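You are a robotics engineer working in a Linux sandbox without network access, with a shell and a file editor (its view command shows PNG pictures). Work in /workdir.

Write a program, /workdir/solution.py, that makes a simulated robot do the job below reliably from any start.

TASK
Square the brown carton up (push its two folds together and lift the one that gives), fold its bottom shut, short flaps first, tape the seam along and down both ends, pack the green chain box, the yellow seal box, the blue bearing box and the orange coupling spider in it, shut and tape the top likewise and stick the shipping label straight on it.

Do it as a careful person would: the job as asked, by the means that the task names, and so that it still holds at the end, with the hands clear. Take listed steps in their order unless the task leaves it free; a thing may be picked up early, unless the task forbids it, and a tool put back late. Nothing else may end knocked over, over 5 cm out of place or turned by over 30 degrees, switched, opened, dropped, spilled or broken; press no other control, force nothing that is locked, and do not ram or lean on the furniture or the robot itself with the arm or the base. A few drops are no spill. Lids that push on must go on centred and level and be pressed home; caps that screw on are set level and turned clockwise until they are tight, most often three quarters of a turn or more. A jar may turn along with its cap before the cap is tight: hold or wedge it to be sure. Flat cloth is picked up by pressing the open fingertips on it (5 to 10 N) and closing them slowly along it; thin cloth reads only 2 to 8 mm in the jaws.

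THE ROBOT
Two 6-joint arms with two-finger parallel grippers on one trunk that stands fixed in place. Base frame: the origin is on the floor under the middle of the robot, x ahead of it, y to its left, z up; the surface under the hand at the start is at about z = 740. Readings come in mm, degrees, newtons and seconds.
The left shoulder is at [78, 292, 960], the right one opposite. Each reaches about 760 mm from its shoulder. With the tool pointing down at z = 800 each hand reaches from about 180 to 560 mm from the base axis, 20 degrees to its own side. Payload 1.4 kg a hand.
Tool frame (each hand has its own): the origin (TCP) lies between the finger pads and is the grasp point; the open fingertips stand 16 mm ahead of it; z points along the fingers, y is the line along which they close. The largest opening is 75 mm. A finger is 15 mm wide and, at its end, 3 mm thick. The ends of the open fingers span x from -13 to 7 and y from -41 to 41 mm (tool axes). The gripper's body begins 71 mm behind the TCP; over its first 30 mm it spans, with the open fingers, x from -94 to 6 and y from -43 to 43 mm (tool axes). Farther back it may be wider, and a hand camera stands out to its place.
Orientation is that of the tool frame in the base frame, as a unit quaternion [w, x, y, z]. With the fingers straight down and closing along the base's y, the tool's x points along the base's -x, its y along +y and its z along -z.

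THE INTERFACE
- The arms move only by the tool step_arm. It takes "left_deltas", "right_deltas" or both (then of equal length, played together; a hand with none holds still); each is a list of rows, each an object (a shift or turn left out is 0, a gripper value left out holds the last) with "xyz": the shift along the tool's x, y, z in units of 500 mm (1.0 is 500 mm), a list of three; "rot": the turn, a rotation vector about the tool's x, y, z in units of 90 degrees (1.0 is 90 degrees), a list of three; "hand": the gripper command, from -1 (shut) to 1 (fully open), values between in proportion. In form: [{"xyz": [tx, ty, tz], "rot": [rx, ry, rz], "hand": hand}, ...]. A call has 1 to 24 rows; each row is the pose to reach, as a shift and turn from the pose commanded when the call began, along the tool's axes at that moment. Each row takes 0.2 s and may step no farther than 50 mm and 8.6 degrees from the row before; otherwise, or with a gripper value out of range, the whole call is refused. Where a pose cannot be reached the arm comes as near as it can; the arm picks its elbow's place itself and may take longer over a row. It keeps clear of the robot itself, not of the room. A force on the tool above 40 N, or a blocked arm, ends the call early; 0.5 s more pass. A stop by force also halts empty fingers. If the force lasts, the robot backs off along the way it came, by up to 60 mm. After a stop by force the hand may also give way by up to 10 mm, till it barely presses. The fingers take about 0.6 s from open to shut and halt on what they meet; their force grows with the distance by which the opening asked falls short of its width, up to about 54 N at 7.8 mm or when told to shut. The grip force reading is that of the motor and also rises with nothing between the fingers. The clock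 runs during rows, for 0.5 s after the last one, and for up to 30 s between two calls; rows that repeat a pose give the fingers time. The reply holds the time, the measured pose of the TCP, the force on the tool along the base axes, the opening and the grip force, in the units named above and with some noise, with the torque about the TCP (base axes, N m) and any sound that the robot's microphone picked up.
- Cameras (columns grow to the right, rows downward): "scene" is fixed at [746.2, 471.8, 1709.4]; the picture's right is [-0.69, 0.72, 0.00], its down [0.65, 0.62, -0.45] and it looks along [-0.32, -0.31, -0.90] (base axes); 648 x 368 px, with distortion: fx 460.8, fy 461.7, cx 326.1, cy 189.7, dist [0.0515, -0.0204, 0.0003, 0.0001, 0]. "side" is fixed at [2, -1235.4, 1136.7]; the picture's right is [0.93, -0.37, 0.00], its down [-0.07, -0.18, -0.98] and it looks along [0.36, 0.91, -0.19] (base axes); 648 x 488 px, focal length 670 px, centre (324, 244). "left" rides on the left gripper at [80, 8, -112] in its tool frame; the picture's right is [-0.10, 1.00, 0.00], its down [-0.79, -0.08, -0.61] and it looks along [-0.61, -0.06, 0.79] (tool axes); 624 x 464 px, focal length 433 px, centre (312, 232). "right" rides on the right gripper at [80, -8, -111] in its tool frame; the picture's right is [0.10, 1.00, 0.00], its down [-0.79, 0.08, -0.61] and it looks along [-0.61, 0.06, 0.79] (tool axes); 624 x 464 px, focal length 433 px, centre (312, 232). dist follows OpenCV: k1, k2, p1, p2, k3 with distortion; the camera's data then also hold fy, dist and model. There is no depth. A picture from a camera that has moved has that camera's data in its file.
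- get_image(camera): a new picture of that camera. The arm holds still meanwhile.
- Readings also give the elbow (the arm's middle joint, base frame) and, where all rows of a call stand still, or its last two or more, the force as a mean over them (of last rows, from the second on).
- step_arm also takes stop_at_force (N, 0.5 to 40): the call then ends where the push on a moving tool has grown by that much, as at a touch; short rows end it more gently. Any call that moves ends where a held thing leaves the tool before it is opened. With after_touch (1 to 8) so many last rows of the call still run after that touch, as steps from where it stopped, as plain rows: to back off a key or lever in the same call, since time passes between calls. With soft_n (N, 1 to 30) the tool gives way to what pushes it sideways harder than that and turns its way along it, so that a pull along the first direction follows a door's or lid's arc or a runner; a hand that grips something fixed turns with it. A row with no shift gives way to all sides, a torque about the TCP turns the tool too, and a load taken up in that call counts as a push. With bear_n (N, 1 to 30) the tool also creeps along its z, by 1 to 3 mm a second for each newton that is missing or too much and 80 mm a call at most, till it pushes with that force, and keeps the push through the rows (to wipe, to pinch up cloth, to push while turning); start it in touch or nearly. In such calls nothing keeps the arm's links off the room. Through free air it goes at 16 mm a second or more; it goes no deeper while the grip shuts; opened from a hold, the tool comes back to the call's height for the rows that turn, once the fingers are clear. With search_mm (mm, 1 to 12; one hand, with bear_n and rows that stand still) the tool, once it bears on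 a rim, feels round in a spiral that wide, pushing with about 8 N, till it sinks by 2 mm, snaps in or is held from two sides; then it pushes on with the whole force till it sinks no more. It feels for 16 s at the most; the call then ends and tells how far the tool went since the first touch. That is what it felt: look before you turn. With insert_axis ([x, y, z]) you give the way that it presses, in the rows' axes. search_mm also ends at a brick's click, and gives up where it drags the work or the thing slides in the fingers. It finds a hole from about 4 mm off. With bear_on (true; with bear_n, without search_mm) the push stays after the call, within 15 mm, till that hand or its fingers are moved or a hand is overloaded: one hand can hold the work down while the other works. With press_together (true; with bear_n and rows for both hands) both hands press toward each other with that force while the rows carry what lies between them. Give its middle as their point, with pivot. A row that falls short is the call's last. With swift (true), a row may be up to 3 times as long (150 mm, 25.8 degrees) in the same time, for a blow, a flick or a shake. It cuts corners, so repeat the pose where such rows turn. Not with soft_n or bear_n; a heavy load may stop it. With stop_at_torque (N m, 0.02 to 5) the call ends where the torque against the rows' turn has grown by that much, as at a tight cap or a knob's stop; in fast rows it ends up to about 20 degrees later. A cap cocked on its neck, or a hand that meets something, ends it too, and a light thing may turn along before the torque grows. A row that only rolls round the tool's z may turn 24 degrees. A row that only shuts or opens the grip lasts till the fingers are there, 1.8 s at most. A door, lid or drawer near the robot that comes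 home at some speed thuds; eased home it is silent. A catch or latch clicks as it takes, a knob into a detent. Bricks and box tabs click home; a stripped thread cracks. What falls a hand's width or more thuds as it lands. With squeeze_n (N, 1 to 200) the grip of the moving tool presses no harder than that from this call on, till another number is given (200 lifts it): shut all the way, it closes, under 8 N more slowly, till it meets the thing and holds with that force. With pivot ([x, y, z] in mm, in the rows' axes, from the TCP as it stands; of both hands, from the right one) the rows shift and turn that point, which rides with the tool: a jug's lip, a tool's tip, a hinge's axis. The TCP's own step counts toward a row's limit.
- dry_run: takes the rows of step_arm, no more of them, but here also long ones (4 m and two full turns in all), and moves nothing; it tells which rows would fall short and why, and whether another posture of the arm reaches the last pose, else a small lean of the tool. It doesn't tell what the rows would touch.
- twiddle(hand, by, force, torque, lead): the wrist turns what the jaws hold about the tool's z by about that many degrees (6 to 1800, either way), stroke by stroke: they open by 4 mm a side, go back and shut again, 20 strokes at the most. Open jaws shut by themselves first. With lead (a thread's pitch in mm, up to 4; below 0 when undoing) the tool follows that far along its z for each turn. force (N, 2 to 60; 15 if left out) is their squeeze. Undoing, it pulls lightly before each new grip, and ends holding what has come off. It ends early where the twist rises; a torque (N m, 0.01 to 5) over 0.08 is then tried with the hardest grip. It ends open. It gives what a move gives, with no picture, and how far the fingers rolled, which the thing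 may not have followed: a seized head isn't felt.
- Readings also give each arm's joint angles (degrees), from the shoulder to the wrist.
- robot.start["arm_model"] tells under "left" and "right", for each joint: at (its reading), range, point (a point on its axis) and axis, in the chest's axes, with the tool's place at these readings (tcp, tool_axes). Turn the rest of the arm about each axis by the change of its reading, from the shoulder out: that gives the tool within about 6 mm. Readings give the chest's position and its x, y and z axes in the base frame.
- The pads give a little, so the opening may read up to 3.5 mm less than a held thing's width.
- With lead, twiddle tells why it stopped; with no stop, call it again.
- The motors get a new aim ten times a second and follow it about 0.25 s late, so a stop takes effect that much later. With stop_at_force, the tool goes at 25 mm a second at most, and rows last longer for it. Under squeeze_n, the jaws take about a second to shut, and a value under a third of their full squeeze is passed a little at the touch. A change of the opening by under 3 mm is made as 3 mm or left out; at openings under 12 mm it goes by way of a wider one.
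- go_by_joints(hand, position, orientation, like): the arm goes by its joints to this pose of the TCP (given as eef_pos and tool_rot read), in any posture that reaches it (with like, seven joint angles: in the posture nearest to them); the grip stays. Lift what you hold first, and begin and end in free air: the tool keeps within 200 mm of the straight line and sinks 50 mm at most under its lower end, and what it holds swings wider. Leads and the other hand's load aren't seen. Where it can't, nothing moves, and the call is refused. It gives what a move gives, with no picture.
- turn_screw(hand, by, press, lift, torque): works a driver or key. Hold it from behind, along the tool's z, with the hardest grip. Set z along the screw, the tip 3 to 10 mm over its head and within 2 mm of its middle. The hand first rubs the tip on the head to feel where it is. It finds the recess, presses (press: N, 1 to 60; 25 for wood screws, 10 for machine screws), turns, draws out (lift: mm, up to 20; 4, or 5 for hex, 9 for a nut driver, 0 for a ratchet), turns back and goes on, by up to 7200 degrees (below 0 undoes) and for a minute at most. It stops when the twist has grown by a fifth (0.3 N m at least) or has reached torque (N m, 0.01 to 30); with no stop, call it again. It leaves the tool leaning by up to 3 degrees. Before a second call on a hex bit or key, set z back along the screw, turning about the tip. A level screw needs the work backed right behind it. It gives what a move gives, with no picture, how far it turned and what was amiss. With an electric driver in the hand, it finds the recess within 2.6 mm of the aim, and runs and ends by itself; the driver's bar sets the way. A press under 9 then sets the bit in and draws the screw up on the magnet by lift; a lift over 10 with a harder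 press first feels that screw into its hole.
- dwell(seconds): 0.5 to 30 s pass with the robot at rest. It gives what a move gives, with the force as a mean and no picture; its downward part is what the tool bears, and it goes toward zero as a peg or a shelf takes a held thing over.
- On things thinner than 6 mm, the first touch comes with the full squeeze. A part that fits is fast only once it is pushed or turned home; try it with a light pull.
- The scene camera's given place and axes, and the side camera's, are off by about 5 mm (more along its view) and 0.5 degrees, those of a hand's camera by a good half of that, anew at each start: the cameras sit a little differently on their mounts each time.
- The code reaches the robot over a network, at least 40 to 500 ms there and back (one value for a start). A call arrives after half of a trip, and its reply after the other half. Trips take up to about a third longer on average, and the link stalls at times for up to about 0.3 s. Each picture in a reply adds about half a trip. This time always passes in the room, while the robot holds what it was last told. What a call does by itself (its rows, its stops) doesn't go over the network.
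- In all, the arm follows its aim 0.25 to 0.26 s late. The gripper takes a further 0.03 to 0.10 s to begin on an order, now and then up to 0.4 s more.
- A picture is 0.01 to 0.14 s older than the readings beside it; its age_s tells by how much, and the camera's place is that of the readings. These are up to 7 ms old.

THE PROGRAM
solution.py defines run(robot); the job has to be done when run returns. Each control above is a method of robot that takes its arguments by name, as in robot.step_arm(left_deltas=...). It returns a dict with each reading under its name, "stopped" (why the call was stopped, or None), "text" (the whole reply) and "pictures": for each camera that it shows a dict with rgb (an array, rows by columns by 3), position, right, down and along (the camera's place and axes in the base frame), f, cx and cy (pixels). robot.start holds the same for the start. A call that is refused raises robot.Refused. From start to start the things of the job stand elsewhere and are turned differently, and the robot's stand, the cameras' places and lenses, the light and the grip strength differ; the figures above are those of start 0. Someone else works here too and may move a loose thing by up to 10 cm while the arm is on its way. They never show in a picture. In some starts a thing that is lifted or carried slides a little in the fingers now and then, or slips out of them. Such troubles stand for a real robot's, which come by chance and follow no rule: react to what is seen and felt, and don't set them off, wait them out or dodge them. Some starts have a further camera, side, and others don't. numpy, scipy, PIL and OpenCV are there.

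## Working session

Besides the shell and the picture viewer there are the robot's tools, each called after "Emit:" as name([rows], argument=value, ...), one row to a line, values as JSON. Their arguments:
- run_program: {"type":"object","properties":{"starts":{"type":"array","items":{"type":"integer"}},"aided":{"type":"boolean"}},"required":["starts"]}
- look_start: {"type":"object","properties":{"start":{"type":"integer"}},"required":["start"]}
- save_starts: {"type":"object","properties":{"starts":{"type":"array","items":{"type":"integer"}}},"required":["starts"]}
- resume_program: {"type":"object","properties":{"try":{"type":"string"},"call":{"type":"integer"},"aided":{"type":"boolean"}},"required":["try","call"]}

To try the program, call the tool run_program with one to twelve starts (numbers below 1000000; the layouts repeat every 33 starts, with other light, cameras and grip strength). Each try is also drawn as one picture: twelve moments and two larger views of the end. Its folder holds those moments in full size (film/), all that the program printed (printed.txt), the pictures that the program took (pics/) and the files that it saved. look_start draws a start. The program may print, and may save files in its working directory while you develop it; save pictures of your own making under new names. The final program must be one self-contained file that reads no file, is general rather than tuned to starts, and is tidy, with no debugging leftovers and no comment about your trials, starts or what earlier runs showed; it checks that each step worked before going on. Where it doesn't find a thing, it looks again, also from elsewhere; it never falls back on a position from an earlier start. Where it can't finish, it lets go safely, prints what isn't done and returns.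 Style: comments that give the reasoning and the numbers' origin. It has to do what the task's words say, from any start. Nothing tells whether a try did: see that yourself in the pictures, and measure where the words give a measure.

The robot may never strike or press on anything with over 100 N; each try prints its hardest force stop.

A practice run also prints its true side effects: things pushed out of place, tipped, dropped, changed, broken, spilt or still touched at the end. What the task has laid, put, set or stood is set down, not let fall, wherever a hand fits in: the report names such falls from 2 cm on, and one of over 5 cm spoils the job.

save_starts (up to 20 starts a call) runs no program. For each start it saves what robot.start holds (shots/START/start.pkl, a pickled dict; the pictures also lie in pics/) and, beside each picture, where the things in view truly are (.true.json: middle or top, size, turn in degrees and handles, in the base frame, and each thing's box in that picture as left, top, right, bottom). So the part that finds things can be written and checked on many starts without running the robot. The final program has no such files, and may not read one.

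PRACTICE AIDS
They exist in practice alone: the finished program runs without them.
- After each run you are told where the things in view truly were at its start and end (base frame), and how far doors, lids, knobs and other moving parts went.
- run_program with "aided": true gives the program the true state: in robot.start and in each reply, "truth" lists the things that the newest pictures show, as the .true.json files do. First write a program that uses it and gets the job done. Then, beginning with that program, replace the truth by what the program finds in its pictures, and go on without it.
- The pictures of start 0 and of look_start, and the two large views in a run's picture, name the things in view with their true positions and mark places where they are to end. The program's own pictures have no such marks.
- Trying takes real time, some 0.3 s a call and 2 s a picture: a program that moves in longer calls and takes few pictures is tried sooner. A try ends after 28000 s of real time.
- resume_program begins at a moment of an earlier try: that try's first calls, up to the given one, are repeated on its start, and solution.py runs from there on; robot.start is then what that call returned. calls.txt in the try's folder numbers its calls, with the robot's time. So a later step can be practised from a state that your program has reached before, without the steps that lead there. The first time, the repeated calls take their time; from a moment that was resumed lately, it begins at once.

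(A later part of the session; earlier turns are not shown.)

```bash
cd /workdir && ls -la src dev && wc -l src/*.py
```

```text
dev:
total 272
drwxr-xr-x 2 agent agent 4096 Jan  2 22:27 .
drwxr-xr-x 9 agent agent 4096 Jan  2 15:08 ..
-rw-r--r-- 1 agent agent 1178 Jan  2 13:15 aik.py
-rwxr-xr-x 1 agent agent  130 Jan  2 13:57 b.sh
-rwxr-xr-x 1 agent agent  259 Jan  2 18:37 build.sh
-rw-r--r-- 1 agent agent  936 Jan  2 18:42 c1.py
-rw-r--r-- 1 agent agent 1716 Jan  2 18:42 c2.py
-rw-r--r-- 1 agent agent  992 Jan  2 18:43 c3.py
-rw-r--r-- 1 agent agent 2023 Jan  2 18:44 c4.py
-rw-r--r-- 1 agent agent  303 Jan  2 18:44 c5.py
-rw-r--r-- 1 agent agent  725 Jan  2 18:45 c6.py
-rw-r--r-- 1 agent agent 1375 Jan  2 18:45 c7.py
-rw-r--r-- 1 agent agent 2404 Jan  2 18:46 c8.py
-rw-r--r-- 1 agent agent 1366 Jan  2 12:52 cam.py
-rw-r--r-- 1 agent agent  662 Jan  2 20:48 d1.py
-rw-r--r-- 1 agent agent 1230 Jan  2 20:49 d2.py
-rw-r--r-- 1 agent agent  969 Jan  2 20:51 d3.py
-rw-r--r-- 1 agent agent 1535 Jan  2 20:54 d4.py
-rw-r--r-- 1 agent agent 1288 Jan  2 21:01 d5.py
-rw-r--r-- 1 agent agent  951 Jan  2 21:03 d6.py
-rw-r--r-- 1 agent agent  927 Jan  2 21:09 d7.py
-rw-r--r-- 1 agent agent 1604 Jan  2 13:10 e1.py
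-rw-r--r-- 1 agent agent 1528 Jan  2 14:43 e10.py
-rw-r--r-- 1 agent agent 1071 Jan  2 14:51 e11.py
-rw-r--r-- 1 agent agent  734 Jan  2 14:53 e12.py
-rw-r--r-- 1 agent agent  716 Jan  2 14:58 e13.py
-rw-r--r-- 1 agent agent 2009 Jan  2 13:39 e2.py
-rw-r--r-- 1 agent agent 1979 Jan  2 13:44 e3.py
-rw-r--r-- 1 agent agent 1779 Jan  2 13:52 e4.py
-rw-r--r-- 1 agent agent 1377 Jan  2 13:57 e5.py
-rw-r--r-- 1 agent agent 1357 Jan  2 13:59 e6.py
-rw-r--r-- 1 agent agent 1672 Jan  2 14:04 e7.py
-rw-r--r-- 1 agent agent 1053 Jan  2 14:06 e8.py
-rw-r--r-- 1 agent agent 2944 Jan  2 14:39 e9.py
-rw-r--r-- 1 agent agent 1604 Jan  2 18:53 fake.py
-rw-r--r-- 1 agent agent  674 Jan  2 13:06 fitk.py
-rw-r--r-- 1 agent agent  205 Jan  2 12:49 k.py
-rw-r--r-- 1 agent agent 1542 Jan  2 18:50 k1.py
-rw-r--r-- 1 agent agent  759 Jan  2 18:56 k2.py
-rw-r--r-- 1 agent agent 1171 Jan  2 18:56 k3.py
-rw-r--r-- 1 agent agent  692 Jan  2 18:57 k4.py
-rw-r--r-- 1 agent agent  769 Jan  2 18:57 k5.py
-rw-r--r-- 1 agent agent  790 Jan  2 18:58 k6.py
-rwxr-xr-x 1 agent agent  236 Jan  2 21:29 lg.sh
-rw-r--r-- 1 agent agent 4477 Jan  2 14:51 lib0.py
-rw-r--r-- 1 agent agent 3907 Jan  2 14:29 lib1.py
-rw-r--r-- 1 agent agent 5168 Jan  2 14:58 lib2.py
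-rw-r--r-- 1 agent agent  754 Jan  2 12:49 mont.py
-rw-r--r-- 1 agent agent 1010 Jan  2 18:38 s1.py
-rw-r--r-- 1 agent agent  755 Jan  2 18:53 s2.py
-rw-r--r-- 1 agent agent  142 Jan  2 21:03 s3.py
-rw-r--r-- 1 agent agent  141 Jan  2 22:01 s4.py
-rw-r--r-- 1 agent agent 2210 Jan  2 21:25 s5.py
-rw-r--r-- 1 agent agent  810 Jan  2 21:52 s6.py
-rw-r--r-- 1 agent agent 1946 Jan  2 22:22 s7.py
-rw-r--r-- 1 agent agent  308 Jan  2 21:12 t1.py
-rw-r--r-- 1 agent agent  555 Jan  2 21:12 t2.py
-rw-r--r-- 1 agent agent  873 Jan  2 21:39 t3.py
-rw-r--r-- 1 agent agent 2232 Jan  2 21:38 t4.py
-rw-r--r-- 1 agent agent  810 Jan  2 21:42 t5.py
-rw-r--r-- 1 agent agent  796 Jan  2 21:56 t6.py
-rw-r--r-- 1 agent agent  759 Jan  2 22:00 t7.py
-rw-r--r-- 1 agent agent  708 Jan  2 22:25 t8.py
-rw-r--r-- 1 agent agent  661 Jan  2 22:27 t9.py
-rw-r--r-- 1 agent agent  715 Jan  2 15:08 t_fk.py
-rw-r--r-- 1 agent agent 3723 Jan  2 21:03 v.py

src:
total 128
drwxr-xr-x 2 agent agent  4096 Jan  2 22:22 .
drwxr-xr-x 9 agent agent  4096 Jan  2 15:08 ..
-rw-r--r-- 1 agent agent  1959 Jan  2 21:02 a_base.py
-rw-r--r-- 1 agent agent  6249 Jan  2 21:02 b_arm.py
-rw-r--r-- 1 agent agent 11503 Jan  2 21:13 c_rig.py
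-rw-r--r-- 1 agent agent 15986 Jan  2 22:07 d_eyes.py
-rw-r--r-- 1 agent agent  9126 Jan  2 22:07 e_things.py
-rw-r--r-- 1 agent agent  8603 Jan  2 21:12 f_survey.py
-rw-r--r-- 1 agent agent  9095 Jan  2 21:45 g_handle.py
-rw-r--r-- 1 agent agent  6593 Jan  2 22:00 h_carton.py
-rw-r--r-- 1 agent agent  5105 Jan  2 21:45 i_square.py
-rw-r--r-- 1 agent agent  2881 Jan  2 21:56 j_tip.py
-rw-r--r-- 1 agent agent  7620 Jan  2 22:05 k_flaps.py
-rw-r--r-- 1 agent agent  6454 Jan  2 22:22 l_tape.py
-rw-r--r-- 1 agent agent  4469 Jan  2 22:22 z_dev.py
   86 src/a_base.py
  127 src/b_arm.py
  220 src/c_rig.py
  307 src/d_eyes.py
  188 src/e_things.py
  165 src/f_survey.py
  193 src/g_handle.py
  130 src/h_carton.py
  105 src/i_square.py
   52 src/j_tip.py
  147 src/k_flaps.py
  131 src/l_tape.py
   77 src/z_dev.py
 1928 total
```

```bash
cd /workdir && cat src/a_base.py src/b_arm.py src/c_rig.py
```

```text
"""Erect a flat carton, tape its bottom, pack it, tape its top and label it.

Lengths are in mm, angles in degrees, forces in N, all in the robot's base frame.
"""
import math

import cv2
import numpy as np
from scipy.optimize import least_squares
from scipy.spatial.transform import Rotation

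X, Y, Z = np.eye(3)
TABLE = 740.0


class Trouble(Exception):
    """A step did not work and could not be made to."""


class Slipped(Trouble):
    """A held thing has left the fingers."""


# ------------------------------------------------------------------ geometry

def vec(*numbers):
    return np.array(numbers, float)


def unit(v):
    v = np.asarray(v, float)
    return v / np.linalg.norm(v, axis=-1, keepdims=True)


def norm(v):
    return np.linalg.norm(v, axis=-1)


def sin(degrees):
    return np.sin(np.radians(degrees))


def cos(degrees):
    return np.cos(np.radians(degrees))


def wrap(degrees, period=360):
    return (degrees + period / 2) % period - period / 2


def heading(degrees):
    return vec(cos(degrees), sin(degrees), 0)


def bearing(v):
    return math.degrees(math.atan2(v[1], v[0]))


def turn(rotvec):
    """Matrix of a rotation vector given in degrees."""
    return Rotation.from_rotvec(np.radians(rotvec)).as_matrix()


def rotvec(R):
    return np.degrees(Rotation.from_matrix(R).as_rotvec())


def frame(z, x=None, y=None):
    """Axes (as columns) with this z and with x or y as near to the given one as can be."""
    z = unit(z)
    if x is None:
        x = np.cross(y, z)
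    x = unit(x - z * (x @ z))
    return np.column_stack([x, np.cross(z, x), z])


class Box:
    """An obstacle: middle, half sizes and axes."""

    def __init__(self, middle, half, axes=np.eye(3)):
        self.middle, self.half, self.axes = vec(*middle), vec(*half), axes

    def distance(self, points):
        d = np.abs((points - self.middle) @ self.axes) - self.half
        return norm(np.maximum(d, 0)) + np.minimum(d.max(-1), 0)


# ---------------------------------------------------------------------- arms

# Link lengths and joint ranges as robot.start["arm_model"] gives them (its third joint is fixed).
UPPER_ARM, FOREARM, FOREARM_BEND = 264.0, math.hypot(245, 60), math.degrees(math.atan2(60, 245))
RANGE = vec([-148, 173], [-88, 118], [2, 175], [-88, 88], [2, 178], [-118, 118])
JOINTS = [0, 1, 3, 4, 5, 6]
# N m per radian that each joint gives way, from the lag of the readings under known loads.
STIFFNESS = vec(270, 220, 220, 12.3, 12.3, 11)
FINGERTIP = vec(1, 0, 16)


def hand_balls(opening):
    """Balls (x, y, z, radius; tool frame) that cover the fingers, the gripper's body and its camera."""
    w = opening / 2
    fingers = [(x, side * (w + y), z, r) for side in (-1, 1)
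               for x, y, z, r in ((0, 2, 8, 8), (-8, 5, -14, 16), (-22, 8, -42, 26), (-62, 8, -54, 24))]
    return vec(*fingers, (-22, 0, -88, 40), (-66, 0, -88, 40), (-44, 0, -135, 33),
               (20, 0, -124, 13), (48, 0, -120, 13), (82, 0, -114, 24))


# Among an arm's balls (12 of the links, then those of the hand, then the load's): the hand without its fingertips.
HAND_BODY = np.r_[14:16, 18:26]


class Arm:
    """One arm's kinematics and state. Postures and poses are the true ones, not the readings: the arm's joints
    are off by `offset`, its base is shifted and tilted by `seat`, and its camera by `mount`."""

    def __init__(self, name):
        self.name = name
        self.side = 1 if name == 'left' else -1
        self.base = vec(60, 300 * self.side, 960)
        self.offset, self.seat, self.mount, self.trim = np.zeros((4, 6))
        self.held, self.load = None, np.zeros((0, 4))
        self.reading = self.aim = self.force = None
        self.opening = 75.0
        self.bench_tone = vec(4.8, 0.55, 0.58)

    @property
    def q(self):
        return self.reading + self.offset

    @property
    def pose(self):
        return self.fk(self.q)

    @property
    def tip(self):
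        p, R = self.pose
        return p + R @ FINGERTIP

    def fk(self, q):
        p, R = self.chain(q)
        tilt = turn(self.seat[3:])
        return self.base + self.seat[:3] + (p - self.base) @ tilt.T, tilt @ R

    def chain(self, q, links=False):
        """TCP and tool axes as the robot reckons them; with links, also balls that cover the arm."""
        q = np.moveaxis(np.asarray(q, float), -1, 0)[..., None]
        azimuth, yaw, roll = -self.side * q[0], -self.side * (90 - q[4]), -self.side * q[5]
        out, across = cos(azimuth) * X + sin(azimuth) * Y, cos(azimuth) * Y - sin(azimuth) * X

        def lean(angle):
            return sin(angle) * out + cos(angle) * Z

        shoulder = self.base + 20 * out
        elbow = shoulder + UPPER_ARM * lean(q[1])
        pitch_joint = elbow + FOREARM * lean(q[1] + q[2] - FOREARM_BEND)
        ahead, under = lean(q[1] + q[2] + q[3]), lean(q[1] + q[2] + q[3] + 90)
        wrist = pitch_joint + 74 * ahead
        z = cos(yaw) * ahead + sin(yaw) * across
        x = cos(roll) * under + sin(roll) * np.cross(z, under)
        p, R = wrist + 166.3 * z + 44 * x, np.stack([x, np.cross(z, x), z], -1)
        if not links:
            return p, R
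        knee = elbow + 60 * lean(q[1] + q[2] - 90)
        balls = [shoulder + (elbow - shoulder) * t for t in (0, .25, .5, .75, 1)]
        balls += [knee + (pitch_joint - knee) * t for t in (0, .25, .5, .75, 1)] + [wrist, wrist - 45 * under]
        return p, R, np.stack(balls, -2)

    def ik(self, p, R):
        """Posture for a pose, and how many degrees it has to spare (below 0: out of reach)."""
        tilt = turn(self.seat[3:])
        x, y, z = np.moveaxis(tilt.T @ R, -1, 0)
        w = (p - self.base - self.seat[:3]) @ tilt - 166.3 * z - 44 * x
        azimuth = np.arctan2(w[..., 1], w[..., 0])
        c, s = np.cos(azimuth), np.sin(azimuth)
        yaw = np.arcsin(np.clip(z[..., 1] * c - z[..., 0] * s, -1, 1))
        dip = np.arctan2(-z[..., 2], z[..., 0] * c + z[..., 1] * s)
        under = -np.stack([c * np.sin(dip), s * np.sin(dip), np.cos(dip)], -1)
        roll = np.arctan2(-(under * y).sum(-1), (under * x).sum(-1))
        a, b = norm(w[..., :2]) - 20 - 74 * np.cos(dip), w[..., 2] + 74 * np.sin(dip)
        span = np.hypot(a, b)
        bend = np.arccos(np.clip((span ** 2 - UPPER_ARM ** 2 - FOREARM ** 2) / (2 * UPPER_ARM * FOREARM), -1, 1))
        lift = np.arctan2(a, b) - np.arctan2(FOREARM * np.sin(bend), UPPER_ARM + FOREARM * np.cos(bend))
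        elbow = bend + math.radians(FOREARM_BEND)
        q = np.degrees(np.stack([-self.side * azimuth, lift, elbow, dip - lift - elbow + np.pi / 2,
                                 np.pi / 2 + self.side * yaw, -self.side * roll], -1))
        spare = np.minimum(q - RANGE[:, 0], RANGE[:, 1] - q).min(-1)
        return q, np.minimum(spare, UPPER_ARM + FOREARM - span)

    def give(self, q, point, force):
        """How far the joints give way when the hand pushes with this force at this point."""
        p, R = self.fk(q + np.vstack([np.zeros(6), np.eye(6) * 0.01]))
        moved = p + R @ (R[0].T @ (point - p[0]))
        lever = (moved[1:] - moved[0]) / math.radians(0.01) / 1000
        return np.degrees(lever @ force / STIFFNESS)

    def balls(self, q, opening=None):
        """Centres and radii of balls that cover the arm, the hand and what it holds."""
        p, R = self.fk(q)
        links = self.chain(q, links=True)[2]
        hand = np.vstack([hand_balls(self.opening if opening is None else opening), self.load])
        centres = p[..., None, :] + hand[:, :3] @ np.swapaxes(R, -1, -2)
        return np.concatenate([links, centres], -2), np.r_[[42] * 5, [38] * 5, 35, 35, hand[:, 3]]

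    def camera(self, q, mount=None):
        """Place and axes (right, down, along) of the hand's camera."""
        mount = self.mount if mount is None else mount
        p, R = self.fk(q)
        axes = frame(vec(-.607, -.061 * self.side, .792), x=vec(-.1 * self.side, .995, 0))
        # The mount's turn is taken about the fingertips, so that it leaves their place in the picture alone.
        twist = turn(mount[3:])
        place = FINGERTIP + twist @ (vec(80, 8 * self.side, -111.5) + mount[:3] - FINGERTIP)
        return p + R @ place, R @ twist @ axes


# -------------------------------------------------------------------- motion

REST = vec(-10, -30, 75, 80, 90, 0)     # a posture high up and out of the other arm's way


class Aim:
    """Where a hand is to be, its opening, and the forces that it is to exert there as (point, force)."""

    def __init__(self, p, R, opening=None, pushes=()):
        self.p, self.R, self.opening, self.pushes = p, R, opening, list(pushes)


def at_tip(tip, R, opening=None, force=None):
    return Aim(tip - R @ FINGERTIP, R, opening, [] if force is None else [(tip, force)])


def tool(towards, lean=0.0, roll=0.0):
    """Tool axes with the fingers down and the camera on the side `towards`. A lean swings the fingertips to that
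    side, and a roll swings them to its left."""
    return turn(Z * towards) @ turn(Y * -lean) @ vec(X, -Y, -Z) @ turn(X * roll)


class Rig:
    """Both arms: their readings, straight moves, and planned moves that keep clear of things."""

    def __init__(self, robot):
        self.robot = robot
        self.left, self.right = self.arms = Arm('left'), Arm('right')
        # The plate and the mast of the robot's own stand, and the wall to the left of the bench.
        self.fixtures = [Box((0, 0, 800), (135, 400, 100)), Box((-60, 0, 1200), (55, 55, 400)),
                         Box((400, 830, 1000), (900, 100, 900))]
        self.things = []
        self.bench = None
        self.heard = []
        self.random = np.random.default_rng(0)
        self.read(robot.start)
        self.resync(self.arms)

    def other(self, arm):
        return self.right if arm is self.left else self.left

    def read(self, reply):
        self.reply = reply
        for arm in self.arms:
            arm.reading = vec(*reply[arm.name + '_joint angles'])[JOINTS]
            w, x, y, z = reply[arm.name + '_tool_rot']
            arm.read_pose = vec(*reply[arm.name + '_eef_pos']), Rotation.from_quat([x, y, z, w]).as_matrix()
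            arm.force = vec(*reply[arm.name + '_force'])
            arm.opening = reply[arm.name + '_grip_width']
        if reply.get('heard'):
            self.heard.append(str(reply['heard']))
        return reply

    def resync(self, arms):
        for arm in arms:
            arm.aim = arm.read_pose

    def command(self, arm, aim):
        """The pose to ask for, so that the soft arm truly gets to the aim and pushes as told."""
        q, spare = arm.ik(aim.p, aim.R)
        if spare < -12:
            raise Trouble(f'the {arm.name} hand cannot reach {np.round(aim.p)}')
        give = sum((arm.give(q, point, force) for point, force in aim.pushes), np.zeros(6))
        return arm.chain(np.clip(q + give + arm.trim - arm.offset, RANGE[:, 0] + 1, RANGE[:, 1] - 1)) + (aim.opening,)

    def move(self, aims, step=25.0, hold=0, **options):
        """Straight moves through each hand's aims, in step with each other. True if nothing stopped them."""
        aims = {arm: way if isinstance(way, list) else [way] for arm, way in aims.items()}
        return self.play({arm: [self.command(arm, aim) for aim in way] for arm, way in aims.items()},
                         step, hold, **options)

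    def play(self, poses, step=25.0, hold=0, **options):
        """Cut commanded poses into rows of `step` mm at most (8 degrees per 40 mm) and send them."""
        rows, last = {arm: [] for arm in poses}, {arm: arm.aim for arm in poses}
        for stage in zip(*poses.values()):
            legs = {arm: (*last[arm], p - last[arm][0], rotvec(last[arm][1].T @ R), opening)
                    for arm, (p, R, opening) in zip(poses, stage)}
            count = max(1, *(math.ceil(max(norm(leg[2]) / step, norm(leg[3]) / min(8, step / 2)))
                             for leg in legs.values()))
            for arm, (p, R, shift, spin, opening) in legs.items():
                rows[arm] += [(p + shift * k / count, R @ turn(spin * k / count), opening)
                              for k in range(1, count + 1)]
                last[arm] = rows[arm][-1][:2]
        for way in rows.values():
            way += way[-1:] * hold
        for first in range(0, len(next(iter(rows.values()))), 24):
            deltas = {}
            for arm, way in rows.items():
                p0, R0 = arm.aim
                deltas[arm.name + '_deltas'] = [
                    {'xyz': ((p - p0) @ R0 / 500).tolist(), 'rot': (rotvec(R0.T @ R) / 90).tolist(),
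                     **({} if opening is None else {'hand': float(np.clip(opening / 37.5 - 1, -1, 1))})}
                    for p, R, opening in way[first:first + 24]]
                arm.aim = way[first:first + 24][-1][:2]
            reply = self.read(self.robot.step_arm(**deltas, **options))
            short = [arm for arm in rows if any(key.startswith(arm.name + ' hand out of reach') for key in reply)]
            # After a stop the robot takes both hands' measured poses as the commanded ones.
            self.resync(self.arms if reply['stopped'] else short)
            for arm in self.arms:
                if arm.held and arm.opening < arm.held.kind.width - 12:
                    raise Slipped(f'the {self.release(arm).name} slipped out of the fingers')
            if reply['stopped'] or short:
                return False
        return True

    def settle(self, aims, within=1.2, tries=4):
        """Trim out what gravity and the joints' friction leave between free hands and their aims."""
        for _ in range(tries):
            off = [arm for arm, aim in aims.items() if norm(aim.p + aim.R @ FINGERTIP - arm.tip) > within]
            if not off:
                break
            for arm in off:
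                arm.trim = np.clip(arm.trim + 0.9 * (arm.ik(aims[arm].p, aims[arm].R)[0] - arm.q), -4, 4)
            self.move({arm: aims[arm] for arm in off}, hold=1)

    def correct(self, arm, error):
        """Trim a hand's later moves by this shift."""
        p, R = arm.pose
        arm.trim = arm.trim + arm.ik(p + error, R)[0] - arm.ik(p, R)[0]

    def release(self, arm):
        thing, arm.held, arm.load = arm.held, None, np.zeros((0, 4))
        return thing

    def grip(self, arm, opening, **options):
        return self.play({arm: [(*arm.aim, opening)]}, hold=3, **options)

    def shift(self, shifts, step=25.0, **options):
        """Move hands by so much from where they are commanded."""
        return self.play({arm: [(arm.aim[0] + d, arm.aim[1], None)] for arm, d in shifts.items()}, step, **options)

    def relax(self, *arms):
        """Take the push out of hands that press on something, leaving them where they are."""
        self.play({arm: [(*arm.read_pose, None)] for arm in arms}, step=15)

    def wait(self, seconds):
        self.read(self.robot.dwell(seconds=seconds))

    def boxes(self, ignore=()):
        ignore = [*ignore, self.left.held, self.right.held]
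        return self.fixtures + [box for thing in self.things if thing not in ignore for box in thing.boxes()]

    def room(self, ways, ignore=()):
        """Over all the hands' aims: the least joint travel to spare, and the least gap to what is not to be touched."""
        postures = {arm: arm.ik(vec(*(aim.p for aim in way)), vec(*(aim.R for aim in way))) for arm, way in ways.items()}
        spare = min(spare.min() for _, spare in postures.values())
        if spare < -12:
            return spare, spare
        return spare, min(self.clearance(arm, postures[arm][0], max(aim.opening or 0 for aim in way), ignore,
                                         postures.get(self.other(arm), [REST])[0], low=True).min()
                          for arm, way in ways.items())

    def clearance(self, arm, q, opening=None, ignore=(), partner=None, low=False):
        """Least gap between the arm in postures q and the table, the things, the fixtures and the other arm.
        With `low`, the fingers and their load are meant to be at the table."""
        centres, radii = arm.balls(q, opening)
        gap = (centres[..., 2] - TABLE - radii)[..., HAND_BODY if low else slice(None)].min(-1)
        for box in self.boxes(ignore):
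            gap = np.minimum(gap, (box.distance(centres[..., 2:, :]) - radii[2:]).min(-1))
        other = self.other(arm)
        theirs, their_radii = other.balls(other.q if partner is None else partner)
        squared = ((centres ** 2).sum(-1)[..., None] + (theirs ** 2).sum(-1)[..., None, :]
                   - 2 * centres @ np.swapaxes(theirs, -1, -2))
        gap = np.minimum(gap, (np.sqrt(np.maximum(squared, 0)) - radii[:, None] - their_radii).min((-1, -2)))
        own = norm(centres[..., 12:, None, :] - centres[..., None, :4, :]) - radii[12:, None] - radii[:4]
        return np.minimum(gap, own.min((-1, -2)))

    def route(self, arm, goal, opening, margin=25.0):
        """Corners of a way through joint space; the margin shrinks toward ends that have less."""
        start = arm.q
        ends = self.clearance(arm, np.array([start, goal]), opening)
        t = np.linspace(0, 1, 14)[:, None]

        def free(corners):
            q = corners[:, :-1, None] + t * np.diff(corners, axis=1)[:, :, None]
            q = q.reshape(len(corners), -1, 6)
            p = arm.fk(q)[0]
            need = np.minimum(margin, np.minimum(ends[0] - 3 + 0.15 * norm(p - p[:, :1]),
                                                 ends[1] - 3 + 0.15 * norm(p - p[:, -1:])))
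            return (self.clearance(arm, q, opening) >= need).all(1)

        if free(np.array([[start, (start + goal) / 2, goal]]))[0]:
            return [goal]
        for spread, count in ((10, 1), (20, 1), (15, 2), (30, 1), (25, 2), (40, 2), (25, 3), (40, 3)):
            share = np.linspace(0, 1, count + 2)[:, None]
            corners = np.repeat((start + share * (goal - start))[None], 150, 0)
            noise = self.random.normal(0, spread, (150, 1, 6)) + self.random.normal(0, spread / 2, (150, count, 6))
            corners[:, 1:-1] = np.clip(corners[:, 1:-1] + noise, RANGE[:, 0] + 8, RANGE[:, 1] - 8)
            corners[:, 1:-1, 2] = np.minimum(corners[:, 1:-1, 2], 165)
            corners[:, 1:-1, 2] = np.maximum(corners[:, 1:-1, 2], 30)
            good = corners[free(corners)]
            if len(good):
                return list(good[np.abs(np.diff(good, axis=1)).max(-1).sum(-1).argmin()][1:])
        return None

    def go(self, arm, goal, opening=None, step=42.0):
        """Bring a hand through free air to an aim or a posture."""
        arm.trim = np.zeros(6)
        if isinstance(goal, Aim):
            opening, final = goal.opening, self.command(arm, goal)
            goal = arm.ik(goal.p, goal.R)[0]
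        else:
            final = arm.chain(goal - arm.offset) + (opening,)
        for _ in range(3):
            corners = self.route(arm, goal, max(arm.opening, opening or 0))
            if corners is None:
                raise Trouble(f'no free way for the {arm.name} arm')
            poses, q = [], arm.q
            for corner in corners:
                p, R = arm.fk(np.linspace(q, corner, 20))
                length = max(norm(np.diff(p, axis=0)).sum() / step,
                             norm(rotvec(np.swapaxes(R[:-1], 1, 2) @ R[1:])).sum() / 7)
                for posture in np.linspace(q, corner, math.ceil(length * 1.1) + 1)[1:]:
                    poses.append(arm.chain(posture - arm.offset) + (opening,))
                q = corner
            if self.play({arm: poses[:-1] + [final]}, step=48, hold=1):
                return
        raise Trouble(f'the {arm.name} arm was stopped on its way')
```

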